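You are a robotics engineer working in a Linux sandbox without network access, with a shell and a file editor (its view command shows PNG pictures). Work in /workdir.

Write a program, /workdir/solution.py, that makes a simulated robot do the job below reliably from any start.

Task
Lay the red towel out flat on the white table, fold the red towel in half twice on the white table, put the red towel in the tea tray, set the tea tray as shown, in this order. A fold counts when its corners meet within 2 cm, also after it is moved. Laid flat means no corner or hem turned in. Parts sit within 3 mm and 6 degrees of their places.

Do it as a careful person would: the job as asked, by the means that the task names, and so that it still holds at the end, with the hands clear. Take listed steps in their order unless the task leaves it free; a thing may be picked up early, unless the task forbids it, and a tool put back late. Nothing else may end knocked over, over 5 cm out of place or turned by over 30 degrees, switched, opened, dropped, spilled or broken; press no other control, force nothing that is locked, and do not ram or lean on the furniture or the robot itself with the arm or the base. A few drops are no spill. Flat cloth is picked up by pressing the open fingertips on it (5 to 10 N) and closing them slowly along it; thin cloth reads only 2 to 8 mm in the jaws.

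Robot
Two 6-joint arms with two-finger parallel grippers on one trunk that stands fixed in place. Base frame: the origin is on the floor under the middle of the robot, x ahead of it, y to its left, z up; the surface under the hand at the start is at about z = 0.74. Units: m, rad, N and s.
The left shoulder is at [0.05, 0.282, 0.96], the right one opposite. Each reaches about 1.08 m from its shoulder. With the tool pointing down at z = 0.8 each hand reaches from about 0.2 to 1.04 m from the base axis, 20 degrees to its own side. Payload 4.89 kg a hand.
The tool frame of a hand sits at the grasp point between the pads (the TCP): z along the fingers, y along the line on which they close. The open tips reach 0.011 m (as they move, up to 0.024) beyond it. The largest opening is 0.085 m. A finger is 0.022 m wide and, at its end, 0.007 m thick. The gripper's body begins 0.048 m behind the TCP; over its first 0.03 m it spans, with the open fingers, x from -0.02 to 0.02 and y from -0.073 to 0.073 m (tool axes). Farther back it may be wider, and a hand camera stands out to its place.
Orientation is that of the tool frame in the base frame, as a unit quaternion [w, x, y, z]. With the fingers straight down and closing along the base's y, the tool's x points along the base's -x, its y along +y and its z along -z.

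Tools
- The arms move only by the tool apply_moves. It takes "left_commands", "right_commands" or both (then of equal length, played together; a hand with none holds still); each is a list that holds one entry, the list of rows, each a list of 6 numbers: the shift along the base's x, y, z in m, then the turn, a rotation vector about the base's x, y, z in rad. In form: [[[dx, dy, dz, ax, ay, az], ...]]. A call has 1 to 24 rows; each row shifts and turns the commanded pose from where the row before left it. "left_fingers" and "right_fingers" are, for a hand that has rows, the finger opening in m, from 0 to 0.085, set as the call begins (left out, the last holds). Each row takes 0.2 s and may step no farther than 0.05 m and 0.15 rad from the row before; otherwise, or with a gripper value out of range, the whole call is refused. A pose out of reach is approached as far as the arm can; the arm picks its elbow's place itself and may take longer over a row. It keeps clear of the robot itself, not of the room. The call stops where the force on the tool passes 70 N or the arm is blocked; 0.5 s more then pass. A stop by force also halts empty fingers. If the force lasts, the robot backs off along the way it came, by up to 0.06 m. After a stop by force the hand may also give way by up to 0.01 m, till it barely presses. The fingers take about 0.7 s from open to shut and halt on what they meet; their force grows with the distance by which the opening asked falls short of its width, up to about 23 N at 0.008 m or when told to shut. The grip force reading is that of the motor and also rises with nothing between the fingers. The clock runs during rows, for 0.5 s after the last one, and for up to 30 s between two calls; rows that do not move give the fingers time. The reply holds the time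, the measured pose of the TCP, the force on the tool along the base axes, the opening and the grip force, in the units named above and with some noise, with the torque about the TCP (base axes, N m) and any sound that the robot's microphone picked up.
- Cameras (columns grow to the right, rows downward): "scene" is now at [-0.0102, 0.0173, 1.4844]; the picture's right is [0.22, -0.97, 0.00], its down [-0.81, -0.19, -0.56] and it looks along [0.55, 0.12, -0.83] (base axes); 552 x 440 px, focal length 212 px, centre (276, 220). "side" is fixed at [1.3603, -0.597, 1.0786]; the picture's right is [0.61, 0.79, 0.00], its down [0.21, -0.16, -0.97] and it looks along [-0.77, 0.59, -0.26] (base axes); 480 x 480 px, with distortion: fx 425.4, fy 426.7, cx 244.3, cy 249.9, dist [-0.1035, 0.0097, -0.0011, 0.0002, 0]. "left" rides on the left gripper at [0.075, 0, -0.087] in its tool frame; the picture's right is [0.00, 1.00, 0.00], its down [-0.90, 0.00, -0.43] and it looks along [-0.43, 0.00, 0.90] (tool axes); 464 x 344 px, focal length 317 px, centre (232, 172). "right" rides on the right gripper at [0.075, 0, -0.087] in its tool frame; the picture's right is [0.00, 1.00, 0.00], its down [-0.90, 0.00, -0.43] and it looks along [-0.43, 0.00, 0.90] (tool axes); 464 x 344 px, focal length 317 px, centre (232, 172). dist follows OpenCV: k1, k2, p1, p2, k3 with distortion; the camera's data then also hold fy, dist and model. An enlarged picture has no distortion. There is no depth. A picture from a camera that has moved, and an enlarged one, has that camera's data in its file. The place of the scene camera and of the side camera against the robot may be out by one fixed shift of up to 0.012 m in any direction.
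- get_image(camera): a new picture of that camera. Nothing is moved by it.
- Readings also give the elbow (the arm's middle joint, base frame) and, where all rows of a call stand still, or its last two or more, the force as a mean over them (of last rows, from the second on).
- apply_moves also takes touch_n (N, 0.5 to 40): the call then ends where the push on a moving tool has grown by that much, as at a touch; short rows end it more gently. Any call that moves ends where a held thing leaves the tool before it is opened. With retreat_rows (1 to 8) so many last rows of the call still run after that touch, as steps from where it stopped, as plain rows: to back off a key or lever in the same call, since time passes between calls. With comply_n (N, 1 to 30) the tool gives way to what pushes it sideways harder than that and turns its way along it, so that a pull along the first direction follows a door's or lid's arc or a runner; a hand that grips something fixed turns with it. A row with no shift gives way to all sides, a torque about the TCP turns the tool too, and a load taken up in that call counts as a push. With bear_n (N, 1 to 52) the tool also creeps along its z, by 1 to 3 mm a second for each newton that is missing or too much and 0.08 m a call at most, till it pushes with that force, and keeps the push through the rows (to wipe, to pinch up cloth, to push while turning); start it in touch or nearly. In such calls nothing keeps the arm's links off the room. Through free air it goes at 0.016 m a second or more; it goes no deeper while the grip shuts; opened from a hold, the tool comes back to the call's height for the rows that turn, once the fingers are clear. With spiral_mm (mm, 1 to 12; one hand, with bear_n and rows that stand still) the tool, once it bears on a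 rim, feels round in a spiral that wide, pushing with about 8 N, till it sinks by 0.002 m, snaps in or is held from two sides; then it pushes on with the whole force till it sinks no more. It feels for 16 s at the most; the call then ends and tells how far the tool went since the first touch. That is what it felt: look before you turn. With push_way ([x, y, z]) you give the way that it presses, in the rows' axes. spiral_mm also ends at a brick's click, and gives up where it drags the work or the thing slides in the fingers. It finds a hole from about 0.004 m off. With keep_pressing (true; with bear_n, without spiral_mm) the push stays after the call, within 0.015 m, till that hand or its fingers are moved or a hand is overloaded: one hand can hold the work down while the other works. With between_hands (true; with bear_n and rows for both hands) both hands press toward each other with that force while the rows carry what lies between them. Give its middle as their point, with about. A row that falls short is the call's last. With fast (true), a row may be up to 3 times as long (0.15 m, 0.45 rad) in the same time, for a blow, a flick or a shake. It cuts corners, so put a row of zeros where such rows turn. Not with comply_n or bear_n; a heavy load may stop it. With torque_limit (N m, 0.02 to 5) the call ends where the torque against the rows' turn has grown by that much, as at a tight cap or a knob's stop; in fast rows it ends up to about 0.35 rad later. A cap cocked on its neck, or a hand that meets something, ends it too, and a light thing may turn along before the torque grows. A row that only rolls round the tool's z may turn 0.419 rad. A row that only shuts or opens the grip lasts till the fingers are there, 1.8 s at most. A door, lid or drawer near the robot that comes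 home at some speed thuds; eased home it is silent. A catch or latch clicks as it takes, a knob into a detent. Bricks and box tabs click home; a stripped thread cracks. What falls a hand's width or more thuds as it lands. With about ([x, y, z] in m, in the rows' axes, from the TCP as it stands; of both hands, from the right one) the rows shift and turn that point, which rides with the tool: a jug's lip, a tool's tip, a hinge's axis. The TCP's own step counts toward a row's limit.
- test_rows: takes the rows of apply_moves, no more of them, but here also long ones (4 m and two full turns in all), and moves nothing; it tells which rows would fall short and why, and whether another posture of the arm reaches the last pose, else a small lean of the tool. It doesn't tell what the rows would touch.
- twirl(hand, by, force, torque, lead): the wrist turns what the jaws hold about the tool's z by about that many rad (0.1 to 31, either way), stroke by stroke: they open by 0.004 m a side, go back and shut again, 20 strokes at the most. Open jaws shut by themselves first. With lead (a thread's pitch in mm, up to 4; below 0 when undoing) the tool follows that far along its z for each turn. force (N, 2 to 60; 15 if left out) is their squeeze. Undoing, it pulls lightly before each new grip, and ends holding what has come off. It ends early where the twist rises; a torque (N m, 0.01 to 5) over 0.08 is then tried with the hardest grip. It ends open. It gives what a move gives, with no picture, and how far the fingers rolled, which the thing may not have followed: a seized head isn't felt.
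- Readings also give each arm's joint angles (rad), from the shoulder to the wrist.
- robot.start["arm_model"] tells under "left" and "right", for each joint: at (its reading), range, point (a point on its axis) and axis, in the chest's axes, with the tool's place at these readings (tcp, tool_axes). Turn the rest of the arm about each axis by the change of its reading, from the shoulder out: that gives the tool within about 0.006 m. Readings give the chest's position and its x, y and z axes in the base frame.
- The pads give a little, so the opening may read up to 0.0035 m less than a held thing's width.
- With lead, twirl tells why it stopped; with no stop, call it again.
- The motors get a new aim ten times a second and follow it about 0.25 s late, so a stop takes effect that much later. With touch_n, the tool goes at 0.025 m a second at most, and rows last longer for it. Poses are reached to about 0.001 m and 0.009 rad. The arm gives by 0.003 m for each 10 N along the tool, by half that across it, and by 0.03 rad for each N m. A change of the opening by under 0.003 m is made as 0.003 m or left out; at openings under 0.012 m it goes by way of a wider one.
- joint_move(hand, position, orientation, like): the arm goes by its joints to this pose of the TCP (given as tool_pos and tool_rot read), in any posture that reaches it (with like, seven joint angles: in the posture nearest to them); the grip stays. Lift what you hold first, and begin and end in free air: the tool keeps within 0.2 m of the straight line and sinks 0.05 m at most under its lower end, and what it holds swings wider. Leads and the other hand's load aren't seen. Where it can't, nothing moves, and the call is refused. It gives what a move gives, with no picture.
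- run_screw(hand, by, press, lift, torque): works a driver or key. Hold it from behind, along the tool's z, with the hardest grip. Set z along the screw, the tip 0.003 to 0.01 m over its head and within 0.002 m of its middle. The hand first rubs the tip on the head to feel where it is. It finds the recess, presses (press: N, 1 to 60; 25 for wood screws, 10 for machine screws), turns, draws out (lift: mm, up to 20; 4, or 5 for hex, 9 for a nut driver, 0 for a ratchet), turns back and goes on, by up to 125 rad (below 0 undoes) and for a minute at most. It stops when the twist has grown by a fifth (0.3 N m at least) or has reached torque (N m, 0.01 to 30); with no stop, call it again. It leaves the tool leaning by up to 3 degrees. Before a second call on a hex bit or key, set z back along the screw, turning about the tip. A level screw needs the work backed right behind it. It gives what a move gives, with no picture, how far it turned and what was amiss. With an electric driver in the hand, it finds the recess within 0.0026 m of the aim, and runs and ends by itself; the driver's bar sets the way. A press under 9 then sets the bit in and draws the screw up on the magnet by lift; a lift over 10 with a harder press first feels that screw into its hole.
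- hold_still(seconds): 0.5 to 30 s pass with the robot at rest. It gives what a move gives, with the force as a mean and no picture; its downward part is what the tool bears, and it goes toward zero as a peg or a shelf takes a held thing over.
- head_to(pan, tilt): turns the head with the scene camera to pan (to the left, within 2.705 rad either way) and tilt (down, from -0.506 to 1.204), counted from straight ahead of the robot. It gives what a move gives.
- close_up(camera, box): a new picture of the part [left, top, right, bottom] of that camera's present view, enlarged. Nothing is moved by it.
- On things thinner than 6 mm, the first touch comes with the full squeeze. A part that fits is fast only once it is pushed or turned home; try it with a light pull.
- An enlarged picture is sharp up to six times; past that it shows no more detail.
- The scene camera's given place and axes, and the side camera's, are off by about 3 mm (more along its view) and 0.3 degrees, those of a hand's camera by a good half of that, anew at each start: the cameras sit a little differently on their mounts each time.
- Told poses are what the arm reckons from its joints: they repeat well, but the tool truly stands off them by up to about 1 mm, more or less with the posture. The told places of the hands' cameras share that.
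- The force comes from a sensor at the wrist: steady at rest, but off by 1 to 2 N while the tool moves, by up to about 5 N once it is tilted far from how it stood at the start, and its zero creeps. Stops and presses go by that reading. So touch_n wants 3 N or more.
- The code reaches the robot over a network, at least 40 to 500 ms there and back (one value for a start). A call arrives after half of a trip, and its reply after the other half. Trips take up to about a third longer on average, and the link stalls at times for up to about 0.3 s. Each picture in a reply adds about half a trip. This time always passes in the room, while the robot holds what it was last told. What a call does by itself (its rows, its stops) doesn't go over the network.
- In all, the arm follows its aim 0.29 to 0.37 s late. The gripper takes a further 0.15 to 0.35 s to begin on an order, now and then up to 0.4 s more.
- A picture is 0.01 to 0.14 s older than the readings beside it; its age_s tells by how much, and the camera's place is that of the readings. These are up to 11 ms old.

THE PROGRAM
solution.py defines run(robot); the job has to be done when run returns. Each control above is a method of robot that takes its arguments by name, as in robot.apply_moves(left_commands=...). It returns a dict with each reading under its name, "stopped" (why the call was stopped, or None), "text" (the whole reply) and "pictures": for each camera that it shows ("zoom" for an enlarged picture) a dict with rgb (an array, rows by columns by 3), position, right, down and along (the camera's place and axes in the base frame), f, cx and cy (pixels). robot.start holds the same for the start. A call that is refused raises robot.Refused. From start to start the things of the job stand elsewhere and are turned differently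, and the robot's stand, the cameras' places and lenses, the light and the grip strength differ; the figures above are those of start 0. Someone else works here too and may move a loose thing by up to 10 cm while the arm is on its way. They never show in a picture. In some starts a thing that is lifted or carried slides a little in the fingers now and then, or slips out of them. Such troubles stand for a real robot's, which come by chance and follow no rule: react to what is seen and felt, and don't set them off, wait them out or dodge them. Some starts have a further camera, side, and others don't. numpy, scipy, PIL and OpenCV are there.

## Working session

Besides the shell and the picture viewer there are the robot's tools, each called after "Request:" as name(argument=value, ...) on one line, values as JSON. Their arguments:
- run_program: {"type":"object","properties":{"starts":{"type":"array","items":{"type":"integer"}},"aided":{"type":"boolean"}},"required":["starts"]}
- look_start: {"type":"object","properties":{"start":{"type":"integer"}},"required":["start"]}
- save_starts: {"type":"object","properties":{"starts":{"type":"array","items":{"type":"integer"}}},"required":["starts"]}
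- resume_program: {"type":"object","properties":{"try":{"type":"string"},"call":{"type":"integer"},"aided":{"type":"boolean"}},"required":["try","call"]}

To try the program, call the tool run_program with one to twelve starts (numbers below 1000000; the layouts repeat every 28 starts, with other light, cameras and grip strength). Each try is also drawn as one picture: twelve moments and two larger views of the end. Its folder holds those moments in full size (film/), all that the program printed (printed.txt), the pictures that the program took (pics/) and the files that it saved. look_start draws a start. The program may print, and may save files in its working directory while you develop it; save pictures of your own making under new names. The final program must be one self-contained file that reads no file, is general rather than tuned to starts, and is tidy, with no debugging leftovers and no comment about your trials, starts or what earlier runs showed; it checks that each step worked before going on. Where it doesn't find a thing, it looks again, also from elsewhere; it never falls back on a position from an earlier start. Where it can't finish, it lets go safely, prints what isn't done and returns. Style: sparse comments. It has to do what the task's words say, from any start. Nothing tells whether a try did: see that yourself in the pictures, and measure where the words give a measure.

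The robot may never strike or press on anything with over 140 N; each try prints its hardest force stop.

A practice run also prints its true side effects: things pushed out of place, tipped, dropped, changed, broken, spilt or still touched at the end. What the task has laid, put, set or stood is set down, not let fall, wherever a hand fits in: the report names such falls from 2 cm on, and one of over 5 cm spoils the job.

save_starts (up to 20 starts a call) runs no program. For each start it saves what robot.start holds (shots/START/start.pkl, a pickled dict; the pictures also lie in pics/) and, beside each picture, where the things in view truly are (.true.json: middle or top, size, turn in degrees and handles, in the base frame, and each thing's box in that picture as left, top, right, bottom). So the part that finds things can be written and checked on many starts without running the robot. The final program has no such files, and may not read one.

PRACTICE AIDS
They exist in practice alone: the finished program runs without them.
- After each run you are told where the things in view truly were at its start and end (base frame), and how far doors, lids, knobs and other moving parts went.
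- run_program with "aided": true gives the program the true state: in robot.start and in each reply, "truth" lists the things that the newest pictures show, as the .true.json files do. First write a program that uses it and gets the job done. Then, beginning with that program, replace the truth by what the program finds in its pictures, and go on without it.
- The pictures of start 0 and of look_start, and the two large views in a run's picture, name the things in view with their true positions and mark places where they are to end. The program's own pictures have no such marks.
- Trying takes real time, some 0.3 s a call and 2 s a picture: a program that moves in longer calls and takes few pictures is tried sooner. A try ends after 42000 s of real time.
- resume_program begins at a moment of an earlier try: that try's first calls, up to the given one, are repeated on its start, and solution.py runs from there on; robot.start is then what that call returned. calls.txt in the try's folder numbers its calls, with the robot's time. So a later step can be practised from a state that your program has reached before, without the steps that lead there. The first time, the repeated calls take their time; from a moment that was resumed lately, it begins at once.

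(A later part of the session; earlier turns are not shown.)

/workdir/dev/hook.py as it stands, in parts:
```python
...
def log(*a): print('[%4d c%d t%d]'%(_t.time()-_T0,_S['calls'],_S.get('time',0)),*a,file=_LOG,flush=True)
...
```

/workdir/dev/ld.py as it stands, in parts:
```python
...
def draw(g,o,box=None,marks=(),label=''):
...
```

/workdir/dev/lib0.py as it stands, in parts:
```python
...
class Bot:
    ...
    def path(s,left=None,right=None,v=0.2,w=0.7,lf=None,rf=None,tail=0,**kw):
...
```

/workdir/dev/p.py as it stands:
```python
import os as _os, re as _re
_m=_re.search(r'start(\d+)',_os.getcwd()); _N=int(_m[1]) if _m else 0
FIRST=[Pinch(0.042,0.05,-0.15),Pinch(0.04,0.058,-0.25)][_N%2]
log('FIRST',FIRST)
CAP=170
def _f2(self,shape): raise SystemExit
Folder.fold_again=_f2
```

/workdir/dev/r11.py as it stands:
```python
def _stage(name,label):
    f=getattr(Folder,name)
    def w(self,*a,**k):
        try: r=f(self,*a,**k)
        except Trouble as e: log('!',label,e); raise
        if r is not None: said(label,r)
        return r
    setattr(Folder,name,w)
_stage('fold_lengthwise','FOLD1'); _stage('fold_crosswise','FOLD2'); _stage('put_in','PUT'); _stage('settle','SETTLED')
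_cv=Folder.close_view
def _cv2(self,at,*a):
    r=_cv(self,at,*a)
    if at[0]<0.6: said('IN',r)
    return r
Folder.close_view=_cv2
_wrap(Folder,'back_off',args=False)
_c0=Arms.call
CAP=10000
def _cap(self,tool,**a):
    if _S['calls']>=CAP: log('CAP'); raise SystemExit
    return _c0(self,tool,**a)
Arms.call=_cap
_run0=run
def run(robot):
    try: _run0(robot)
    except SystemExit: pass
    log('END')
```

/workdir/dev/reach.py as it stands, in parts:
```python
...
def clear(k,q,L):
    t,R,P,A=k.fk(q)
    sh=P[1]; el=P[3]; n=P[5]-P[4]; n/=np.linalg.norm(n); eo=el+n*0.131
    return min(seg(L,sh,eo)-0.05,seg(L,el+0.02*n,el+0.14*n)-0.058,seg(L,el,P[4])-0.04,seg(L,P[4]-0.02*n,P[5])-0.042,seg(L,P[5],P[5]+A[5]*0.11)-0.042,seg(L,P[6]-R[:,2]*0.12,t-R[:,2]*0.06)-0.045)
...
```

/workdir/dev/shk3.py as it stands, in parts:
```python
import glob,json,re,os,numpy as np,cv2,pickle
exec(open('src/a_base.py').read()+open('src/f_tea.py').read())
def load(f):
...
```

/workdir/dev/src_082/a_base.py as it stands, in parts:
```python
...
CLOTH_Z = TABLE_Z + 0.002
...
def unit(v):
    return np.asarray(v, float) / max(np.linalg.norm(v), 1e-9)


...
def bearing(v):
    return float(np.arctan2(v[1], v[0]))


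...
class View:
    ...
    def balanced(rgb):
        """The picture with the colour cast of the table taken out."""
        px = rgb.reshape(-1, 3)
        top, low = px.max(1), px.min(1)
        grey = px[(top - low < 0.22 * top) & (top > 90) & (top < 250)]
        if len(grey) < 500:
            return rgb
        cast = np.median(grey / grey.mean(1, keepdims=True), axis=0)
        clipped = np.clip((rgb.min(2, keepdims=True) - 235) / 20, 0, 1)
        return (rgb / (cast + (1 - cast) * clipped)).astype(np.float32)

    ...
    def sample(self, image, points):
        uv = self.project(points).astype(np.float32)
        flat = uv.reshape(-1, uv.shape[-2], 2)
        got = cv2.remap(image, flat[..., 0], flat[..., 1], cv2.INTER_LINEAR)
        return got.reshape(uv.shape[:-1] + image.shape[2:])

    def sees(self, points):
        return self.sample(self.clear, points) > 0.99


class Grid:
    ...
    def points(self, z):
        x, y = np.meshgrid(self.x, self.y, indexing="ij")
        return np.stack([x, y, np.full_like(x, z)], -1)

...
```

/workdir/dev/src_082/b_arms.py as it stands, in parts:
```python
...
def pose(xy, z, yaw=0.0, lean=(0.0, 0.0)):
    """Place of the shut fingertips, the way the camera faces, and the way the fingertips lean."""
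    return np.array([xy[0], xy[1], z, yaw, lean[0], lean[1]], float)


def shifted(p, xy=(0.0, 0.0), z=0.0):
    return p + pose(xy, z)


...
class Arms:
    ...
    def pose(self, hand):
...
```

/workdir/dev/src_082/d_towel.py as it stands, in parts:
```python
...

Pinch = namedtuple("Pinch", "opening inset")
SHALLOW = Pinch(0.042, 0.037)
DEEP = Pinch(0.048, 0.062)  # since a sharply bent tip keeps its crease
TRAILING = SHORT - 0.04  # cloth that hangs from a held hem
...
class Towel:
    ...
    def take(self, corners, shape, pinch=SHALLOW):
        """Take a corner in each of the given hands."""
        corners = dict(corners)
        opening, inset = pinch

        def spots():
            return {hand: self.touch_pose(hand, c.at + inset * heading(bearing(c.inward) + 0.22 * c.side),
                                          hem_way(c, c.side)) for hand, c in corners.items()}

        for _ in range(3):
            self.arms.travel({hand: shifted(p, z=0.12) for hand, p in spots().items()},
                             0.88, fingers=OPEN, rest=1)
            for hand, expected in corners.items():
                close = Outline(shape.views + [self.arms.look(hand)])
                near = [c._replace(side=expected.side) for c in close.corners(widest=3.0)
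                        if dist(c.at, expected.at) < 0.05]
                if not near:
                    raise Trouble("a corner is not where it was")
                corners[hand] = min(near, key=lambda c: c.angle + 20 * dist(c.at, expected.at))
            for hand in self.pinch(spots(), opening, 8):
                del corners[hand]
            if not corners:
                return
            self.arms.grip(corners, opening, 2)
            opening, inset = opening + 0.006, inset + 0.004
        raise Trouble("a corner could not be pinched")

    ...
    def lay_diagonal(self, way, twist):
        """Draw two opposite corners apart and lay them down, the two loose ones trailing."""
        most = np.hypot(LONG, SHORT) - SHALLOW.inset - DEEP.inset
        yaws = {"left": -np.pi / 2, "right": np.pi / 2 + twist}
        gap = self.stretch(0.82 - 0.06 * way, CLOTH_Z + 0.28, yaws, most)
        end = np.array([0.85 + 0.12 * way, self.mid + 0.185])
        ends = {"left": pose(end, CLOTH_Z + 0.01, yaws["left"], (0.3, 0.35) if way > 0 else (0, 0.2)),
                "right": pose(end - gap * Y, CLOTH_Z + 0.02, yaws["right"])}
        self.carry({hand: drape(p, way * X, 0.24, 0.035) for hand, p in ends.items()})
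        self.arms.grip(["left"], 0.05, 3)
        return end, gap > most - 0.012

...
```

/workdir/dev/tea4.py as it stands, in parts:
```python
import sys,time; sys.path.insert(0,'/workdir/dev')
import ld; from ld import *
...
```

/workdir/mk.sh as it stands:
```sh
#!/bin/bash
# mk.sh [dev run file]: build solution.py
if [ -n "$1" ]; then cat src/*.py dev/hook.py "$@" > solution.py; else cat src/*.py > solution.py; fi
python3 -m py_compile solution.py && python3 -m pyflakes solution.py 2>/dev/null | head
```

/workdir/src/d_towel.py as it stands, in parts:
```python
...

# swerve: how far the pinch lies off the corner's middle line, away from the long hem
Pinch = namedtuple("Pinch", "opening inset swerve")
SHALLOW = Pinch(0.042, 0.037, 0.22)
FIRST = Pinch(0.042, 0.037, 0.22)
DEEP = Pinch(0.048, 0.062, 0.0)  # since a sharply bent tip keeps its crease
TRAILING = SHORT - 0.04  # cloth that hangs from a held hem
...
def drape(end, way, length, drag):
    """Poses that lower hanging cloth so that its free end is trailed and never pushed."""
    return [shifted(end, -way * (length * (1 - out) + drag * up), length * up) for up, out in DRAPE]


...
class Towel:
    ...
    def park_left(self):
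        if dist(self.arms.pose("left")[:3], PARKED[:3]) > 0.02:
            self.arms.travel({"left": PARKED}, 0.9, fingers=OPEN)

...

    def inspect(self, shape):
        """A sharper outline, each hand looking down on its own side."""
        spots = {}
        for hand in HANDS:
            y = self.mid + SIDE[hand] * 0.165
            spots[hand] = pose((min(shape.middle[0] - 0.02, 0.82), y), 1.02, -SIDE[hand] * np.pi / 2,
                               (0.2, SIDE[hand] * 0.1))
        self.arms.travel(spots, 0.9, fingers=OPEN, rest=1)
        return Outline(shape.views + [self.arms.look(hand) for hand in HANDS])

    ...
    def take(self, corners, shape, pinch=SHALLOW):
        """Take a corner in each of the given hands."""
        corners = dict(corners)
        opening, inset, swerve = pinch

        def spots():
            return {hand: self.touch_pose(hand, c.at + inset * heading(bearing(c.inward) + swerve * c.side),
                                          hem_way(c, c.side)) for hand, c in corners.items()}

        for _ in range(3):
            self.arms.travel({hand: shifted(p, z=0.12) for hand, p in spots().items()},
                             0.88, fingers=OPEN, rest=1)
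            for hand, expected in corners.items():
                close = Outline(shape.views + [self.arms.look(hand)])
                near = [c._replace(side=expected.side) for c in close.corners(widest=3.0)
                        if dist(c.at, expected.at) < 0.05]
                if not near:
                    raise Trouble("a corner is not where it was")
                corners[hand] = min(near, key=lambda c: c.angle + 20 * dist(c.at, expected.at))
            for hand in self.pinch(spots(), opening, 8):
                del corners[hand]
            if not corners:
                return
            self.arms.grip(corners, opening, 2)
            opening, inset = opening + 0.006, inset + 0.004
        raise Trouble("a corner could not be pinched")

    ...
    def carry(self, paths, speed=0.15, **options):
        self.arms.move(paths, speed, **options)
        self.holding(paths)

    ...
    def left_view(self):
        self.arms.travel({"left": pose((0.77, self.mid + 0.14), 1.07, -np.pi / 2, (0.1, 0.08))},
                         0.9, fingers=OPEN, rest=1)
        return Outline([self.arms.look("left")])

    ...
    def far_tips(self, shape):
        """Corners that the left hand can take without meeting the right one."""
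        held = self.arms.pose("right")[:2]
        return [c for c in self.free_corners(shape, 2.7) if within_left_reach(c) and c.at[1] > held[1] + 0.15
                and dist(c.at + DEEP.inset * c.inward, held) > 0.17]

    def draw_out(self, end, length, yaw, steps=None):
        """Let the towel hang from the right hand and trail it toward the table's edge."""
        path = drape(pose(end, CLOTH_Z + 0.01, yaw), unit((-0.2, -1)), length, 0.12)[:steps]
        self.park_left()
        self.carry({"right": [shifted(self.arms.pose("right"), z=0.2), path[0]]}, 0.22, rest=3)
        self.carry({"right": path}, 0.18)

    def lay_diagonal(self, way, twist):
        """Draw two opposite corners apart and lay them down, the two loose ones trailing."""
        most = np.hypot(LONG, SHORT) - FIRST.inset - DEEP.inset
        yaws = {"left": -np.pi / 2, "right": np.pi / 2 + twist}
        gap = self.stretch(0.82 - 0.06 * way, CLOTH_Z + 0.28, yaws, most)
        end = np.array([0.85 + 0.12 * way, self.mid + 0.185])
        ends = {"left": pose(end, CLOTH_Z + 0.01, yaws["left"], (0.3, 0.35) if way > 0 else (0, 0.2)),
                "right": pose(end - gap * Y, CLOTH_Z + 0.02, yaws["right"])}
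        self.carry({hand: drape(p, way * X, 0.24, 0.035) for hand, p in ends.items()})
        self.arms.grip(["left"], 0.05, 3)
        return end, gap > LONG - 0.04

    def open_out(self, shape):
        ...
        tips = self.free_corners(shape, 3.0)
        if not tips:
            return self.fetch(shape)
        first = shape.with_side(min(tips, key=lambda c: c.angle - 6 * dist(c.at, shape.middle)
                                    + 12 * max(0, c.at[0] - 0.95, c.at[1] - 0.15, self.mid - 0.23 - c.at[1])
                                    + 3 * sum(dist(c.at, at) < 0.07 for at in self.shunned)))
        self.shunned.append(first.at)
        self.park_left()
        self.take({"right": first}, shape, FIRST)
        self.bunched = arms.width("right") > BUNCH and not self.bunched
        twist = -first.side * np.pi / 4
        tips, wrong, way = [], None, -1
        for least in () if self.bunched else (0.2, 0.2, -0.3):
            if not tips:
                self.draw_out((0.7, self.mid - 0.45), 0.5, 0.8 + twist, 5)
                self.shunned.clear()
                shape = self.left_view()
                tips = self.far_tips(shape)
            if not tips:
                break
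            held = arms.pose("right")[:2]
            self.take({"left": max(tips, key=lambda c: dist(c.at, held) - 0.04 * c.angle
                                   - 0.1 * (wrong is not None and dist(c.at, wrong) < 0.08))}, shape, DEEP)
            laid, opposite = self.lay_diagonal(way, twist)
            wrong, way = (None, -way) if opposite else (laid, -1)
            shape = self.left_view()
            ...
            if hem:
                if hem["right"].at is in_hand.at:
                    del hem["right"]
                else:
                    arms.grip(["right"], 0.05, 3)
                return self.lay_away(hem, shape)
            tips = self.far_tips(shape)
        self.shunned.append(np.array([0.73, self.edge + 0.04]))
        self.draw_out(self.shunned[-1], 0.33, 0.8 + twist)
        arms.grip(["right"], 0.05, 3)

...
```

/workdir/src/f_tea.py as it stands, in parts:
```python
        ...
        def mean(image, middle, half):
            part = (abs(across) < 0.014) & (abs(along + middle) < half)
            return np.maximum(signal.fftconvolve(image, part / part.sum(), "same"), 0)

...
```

```bash
cd /workdir; python3 - <<'E'
import sys; sys.path.insert(0,'/workdir/dev'); from sub import sub
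T='d_towel.py'
sub(T,'''# swerve: how far the pinch lies off the corner's middle line, away from the long hem
Pinch = namedtuple("Pinch", "opening inset swerve")
SHALLOW = Pinch(0.042, 0.037, 0.22)
FIRST = Pinch(0.042, 0.037, 0.22)
DEEP = Pinch(0.048, 0.062, 0.0)''','''Pinch = namedtuple("Pinch", "opening inset")
SHALLOW = Pinch(0.042, 0.037)
DEEP = Pinch(0.048, 0.062)''')
sub(T,'opening, inset, swerve = pinch\n','opening, inset = pinch\n')
sub(T,'bearing(c.inward) + swerve * c.side','bearing(c.inward) + 0.22 * c.side')
sub(T,'FIRST.inset','SHALLOW.inset'); sub(T,', shape, FIRST)',', shape)')
E
grep -n "left_view\|pinch \[\|draw_out\|survey" runs/087_start181/log.txt | head -12 | cut -c1-260
python3 - <<'E'
import sys,re,glob,os; sys.path.insert(0,'/workdir/dev'); os.chdir('/workdir'); from ld import *
g=src(); ims=[]
for n in (181,185,178,179,182,174):
    d='runs/087_start%d'%n; L=open(d+'/log.txt').read().splitlines()
    ev=[l for l in L if '< left_view' in l or '> draw_out' in l or '> pinch' in l]
    fs=[f for f in sorted(glob.glob(d+'/pics/*_left.png'))[1:] if abs(pic(f)['position'][2]-1.18)<0.03]
    k=0
    for i,l in enumerate(ev):
        if 'left_view' in l:
            if i+1<len(ev) and 'draw_out' in ev[i+1] and 'draw_out' in ev[i-1]:
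                p=pic(fs[k]); o=g['Outline']([g['View'](p)]); im=draw(g,o,((0.55,-0.5),(1.05,0.1)),label='%s %s'%(n,fs[k][-12:-9]))
                for c in re.search(r'TRUE (\[\[.*\]\])',l) and eval(re.search(r'TRUE (\[\[.*\]\])',l)[1]):
                    cv2.circle(im,(int((0.1-c[1])*1000),int((1.05-c[0])*1000)),6,(0,255,255),-1)
                ims.append(cv2.resize(im,(300,250),interpolation=cv2.INTER_AREA))
            k+=1
ims.append(cv2.resize(cv2.imread('runs/087_start181/pics/002_right.png'),(300,250)))
while len(ims)%4: ims.append(np.zeros_like(ims[0]))
cv2.imwrite('v/m1.png',np.vstack([np.hstack(ims[i:i+4]) for i in range(0,len(ims),4)]))
E
```

```text
2:[   5 c4 t5] < survey O(0.201)  TRUE [[0.955, -0.044, 0.741], [1.036, -0.049, 0.741], [0.87, -0.022, 0.755], [0.772, -0.105, 0.743]] sides [81, 168, 128, 192] top 0.814 open 0.17
3:[   9 c6 t9] < survey O(0.201)  TRUE [[0.955, -0.044, 0.741], [1.036, -0.049, 0.741], [0.87, -0.022, 0.755], [0.772, -0.105, 0.743]] sides [81, 168, 128, 192] top 0.814 open 0.17
6:[  53 c12 t24] < pinch [right] w 0.0851 0.0020 
7:[  53 c12 t24] > draw_out [0.7, -0.4825] 0.5 0.0146 5
8:[ 121 c16 t36] < left_view O(0.231)  TRUE [[0.799, -0.141, 0.741], [0.844, -0.078, 0.751], [0.719, -0.318, 0.779], [0.696, -0.291, 0.964]] sides [78, 272, 188, 287] top 1.019 open 0.18
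9:[ 121 c16 t36] > draw_out [0.73, -0.242] 0.33 0.0146
10:[ 215 c22 t58] < survey O(0.342)  TRUE [[0.812, 0.099, 0.77], [0.914, 0.002, 0.742], [0.704, -0.056, 0.741], [0.689, -0.237, 0.741]] sides [143, 217, 181, 358] top 0.783 open 0.31
13:[ 278 c28 t75] < pinch [right] w 0.0851 0.0040 
14:[ 278 c28 t75] > draw_out [0.73, -0.242] 0.33 0.0146
15:[ 388 c34 t94] < survey O(0.282)  TRUE [[0.689, -0.281, 0.772], [0.774, -0.207, 0.741], [0.767, -0.134, 0.741], [0.909, 0.063, 0.742]] sides [116, 73, 242, 409] top 0.779 open 0.26
18:[ 422 c40 t108] < pinch [right] w 0.0851 0.0023 
19:[ 422 c40 t108] > draw_out [0.7, -0.4825] 0.5 0.0146 5
```

View /workdir/v/m1.png

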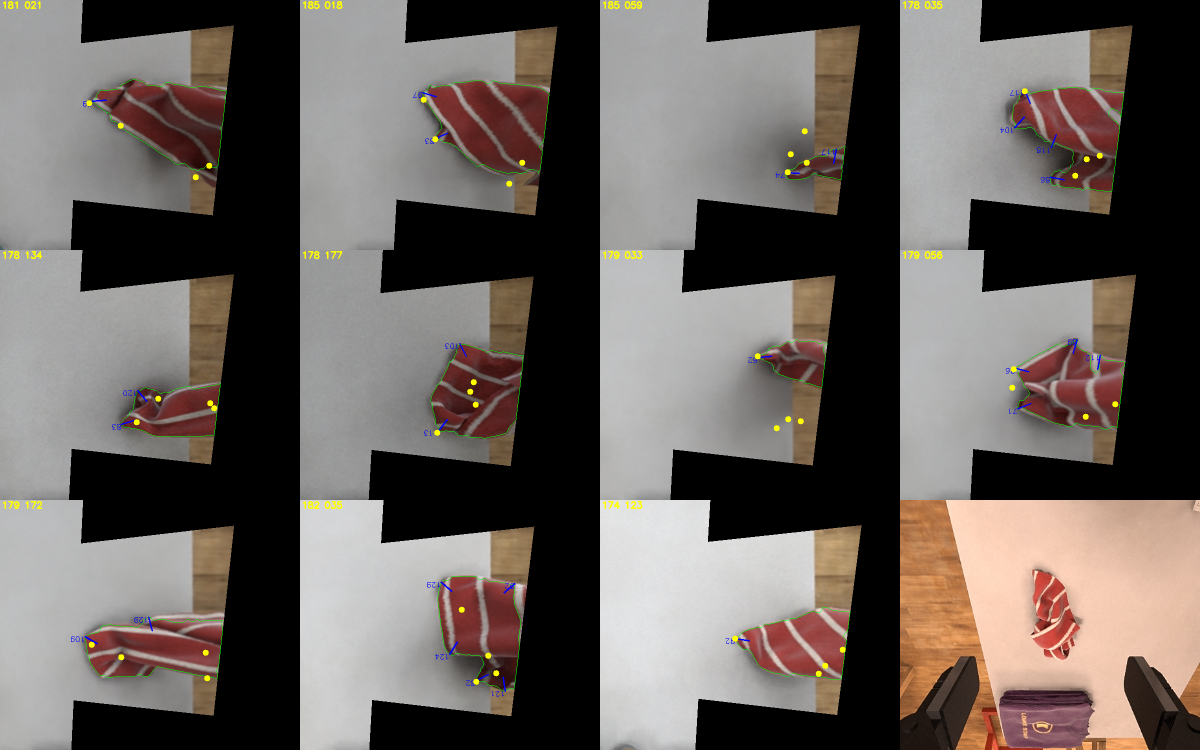

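```bash
cd /workdir; python3 - <<'E'
import sys,re,glob,os; sys.path.insert(0,'/workdir/dev'); from ld import *
g=src(); seen=set(); out=[]
for d in sorted(glob.glob('runs/*_start*'))[::-1]+glob.glob('shots/*'):
    n=int(re.search(r'(\d+)$',d)[1])
    for cam in ('left','right'):
        if (n,cam) in seen: continue
        fs=[f for f in sorted(glob.glob(d+'/pics/*_%s.png'%cam))[:3] if pic(f)['position'][2]>1.1 and pic(f)['position'][0]>0.5]
        if not fs: continue
        seen.add((n,cam)); p=pic(fs[-1]); v=g['View'](p); raw=np.asarray(p['rgb'],np.float32)
        P=g['Grid']((0.68,-0.25),(1.1,0.2),0.01).points(0.74); s=v.sees(P); px=v.sample(raw,P)[s]
        px=px[px.min(1)>np.percentile(px.min(1),50)]
        if len(px)<50: continue
        m=np.median(px,0); b=np.median(v.sample(v.rgb,P)[s][v.sample(raw,P)[s].min(1)>=px.min()],0)
        out.append((round(float(1-m.min()/m.max()),3),n,cam,m.astype(int).tolist(),b.astype(int).tolist()))
out.sort(reverse=True); print(len(out)); [print(o) for o in out[:12]]
print(sorted(o[3] for o in out)[:4], sorted(o[3] for o in out)[-4:])
E
```

```text
205
(0.268, 181, 'right', [248, 206, 182], [248, 206, 182])
(0.258, 138, 'left', [237, 204, 176], [212, 204, 200])
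(0.202, 23, 'left', [221, 197, 176], [199, 198, 197])
(0.191, 123, 'right', [247, 222, 200], [223, 223, 223])
(0.18, 146, 'right', [213, 194, 175], [194, 194, 194])
(0.175, 118, 'left', [191, 171, 158], [173, 174, 173])
(0.172, 117, 'left', [210, 190, 173], [191, 191, 191])
(0.171, 131, 'left', [190, 169, 158], [172, 172, 173])
(0.171, 3, 'right', [202, 188, 168], [186, 186, 186])
(0.17, 178, 'right', [218, 199, 181], [198, 200, 200])
(0.169, 14, 'right', [254, 228, 211], [229, 231, 232])
(0.169, 7, 'left', [184, 167, 152], [168, 168, 168])
[[120, 108, 101], [135, 127, 119], [135, 127, 121], [135, 135, 133]] [[242, 234, 229], [247, 222, 200], [248, 206, 182], [254, 228, 211]]
```

```bash
cd /workdir; python3 - <<'E'
import sys; sys.path.insert(0,'/workdir/dev'); from sub import sub
sub('a_base.py','''        top, low = px.max(1), px.min(1)
        grey = px[(top - low < 0.22 * top) & (top > 90) & (top < 250)]
        if len(grey) < 500:
            return rgb
''','''        px = px[(px.max(1) > 90) & (px.max(1) < 252)]
        tint = 1 - px.min(1) / px.max(1)
        grey = px[tint < np.clip(np.percentile(tint, 10) + 0.07, 0.22, 0.36)] if len(px) else px
        if len(grey) < 500:
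            return rgb
''')
T='d_towel.py'
sub(T,'''    def draw_out(self, end, length, yaw, steps=None):
        """Let the towel hang from the right hand and trail it toward the table's edge."""
        path = drape(pose(end, CLOTH_Z + 0.01, yaw), unit((-0.2, -1)), length, 0.12)[:steps]
        self.park_left()
        self.carry({"right": [shifted(self.arms.pose("right"), z=0.2), path[0]]}, 0.22, rest=3)
        self.carry({"right": path}, 0.18)
''','''    def hang_out(self, end, length, yaw):
        """Let the towel hang from the right hand; tells the path that trails it toward the table's edge."""
        path = drape(pose(end, CLOTH_Z + 0.01, yaw), unit((-0.2, -1)), length, 0.12)
        self.park_left()
        self.carry({"right": [shifted(self.arms.pose("right"), z=0.2), path[0]]}, 0.22, rest=3)
        return path

    def draw_out(self, yaw):
        """Trail the towel out till its far end has room for the left hand; tells what that hand sees."""
        path = self.hang_out((0.7, self.mid - 0.45), 0.5, yaw)
        for part in (path[:5], path[5], path[6]):
            self.carry({"right": part}, 0.18)
            shape = self.left_view()
            if self.far_tips(shape):
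                break
        return shape
''')
sub(T,'''                self.draw_out((0.7, self.mid - 0.45), 0.5, 0.8 + twist, 5)
                self.shunned.clear()
                shape = self.left_view()
                tips''','''                shape = self.draw_out(0.8 + twist)
                self.shunned.clear()
                tips''')
sub(T,'''        self.draw_out(self.shunned[-1], 0.33, 0.8 + twist)
''','''        self.carry({"right": self.hang_out(self.shunned[-1], 0.33, 0.8 + twist)}, 0.18)
''')
E
python3 - <<'E'
import sys,re,glob,os,random; sys.path.insert(0,'/workdir/dev'); from ld import *
new=src('a_base'); old={}; exec(open('/workdir/dev/src_082/a_base.py').read(),old)
fs=glob.glob('runs/07[58]*/pics/*t.png')+glob.glob('runs/08[1-7]*/pics/*t.png'); random.seed(0); random.shuffle(fs); out=[]
for f in fs[:900]+glob.glob('runs/087_start181/pics/*right.png')[:4]:
    rgb=cv2.imread(f)[::2,::2,::-1].astype(np.float32)
    a,b=(g['View'].balanced(rgb).mean((0,1)) for g in (old,new))
    if abs(a-b).max()>1.5: out.append((f[5:],a.round().tolist(),b.round().tolist()))
print(len(out)); [print(o) for o in sorted(out)[:25]]
E
```

```text
15
('087_start181/pics/005_right.png', [182.0, 143.0, 107.0], [155.0, 147.0, 125.0])
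('087_start181/pics/007_right.png', [178.0, 137.0, 116.0], [151.0, 141.0, 135.0])
('087_start181/pics/010_right.png', [166.0, 126.0, 109.0], [141.0, 130.0, 128.0])
('087_start181/pics/031_right.png', [178.0, 133.0, 112.0], [152.0, 137.0, 131.0])
('087_start181/pics/095_right.png', [170.0, 122.0, 102.0], [145.0, 126.0, 120.0])
('087_start181/pics/099_right.png', [162.0, 104.0, 90.0], [137.0, 108.0, 107.0])
('087_start181/pics/099_right.png', [162.0, 104.0, 90.0], [137.0, 108.0, 107.0])
('087_start181/pics/113_right.png', [163.0, 119.0, 100.0], [138.0, 123.0, 117.0])
('087_start181/pics/116_right.png', [175.0, 116.0, 100.0], [148.0, 119.0, 118.0])
('087_start181/pics/164_right.png', [180.0, 126.0, 105.0], [153.0, 129.0, 123.0])
('087_start181/pics/167_right.png', [163.0, 107.0, 91.0], [139.0, 111.0, 107.0])
('087_start181/pics/167_right.png', [163.0, 107.0, 91.0], [139.0, 111.0, 107.0])
('087_start181/pics/184_right.png', [176.0, 123.0, 102.0], [150.0, 126.0, 120.0])
('087_start181/pics/187_right.png', [186.0, 126.0, 107.0], [158.0, 130.0, 125.0])
('087_start181/pics/198_right.png', [162.0, 108.0, 91.0], [138.0, 111.0, 107.0])
```

```bash
cd /workdir; echo "CAP=650" > dev/p.py; ./mk.sh dev/r11.py dev/p.py; python3 dev/mock.py "CAP=100; run(Mock((0.70,0.8,-0.2,-0.05)))" 2>&1 | tail -4 | cut -c1-200
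```

```text
[  68 c646 t1479] > draw_out 0.0146
[  68 c650 t1495] CAP
[  68 c650 t1495] END
```

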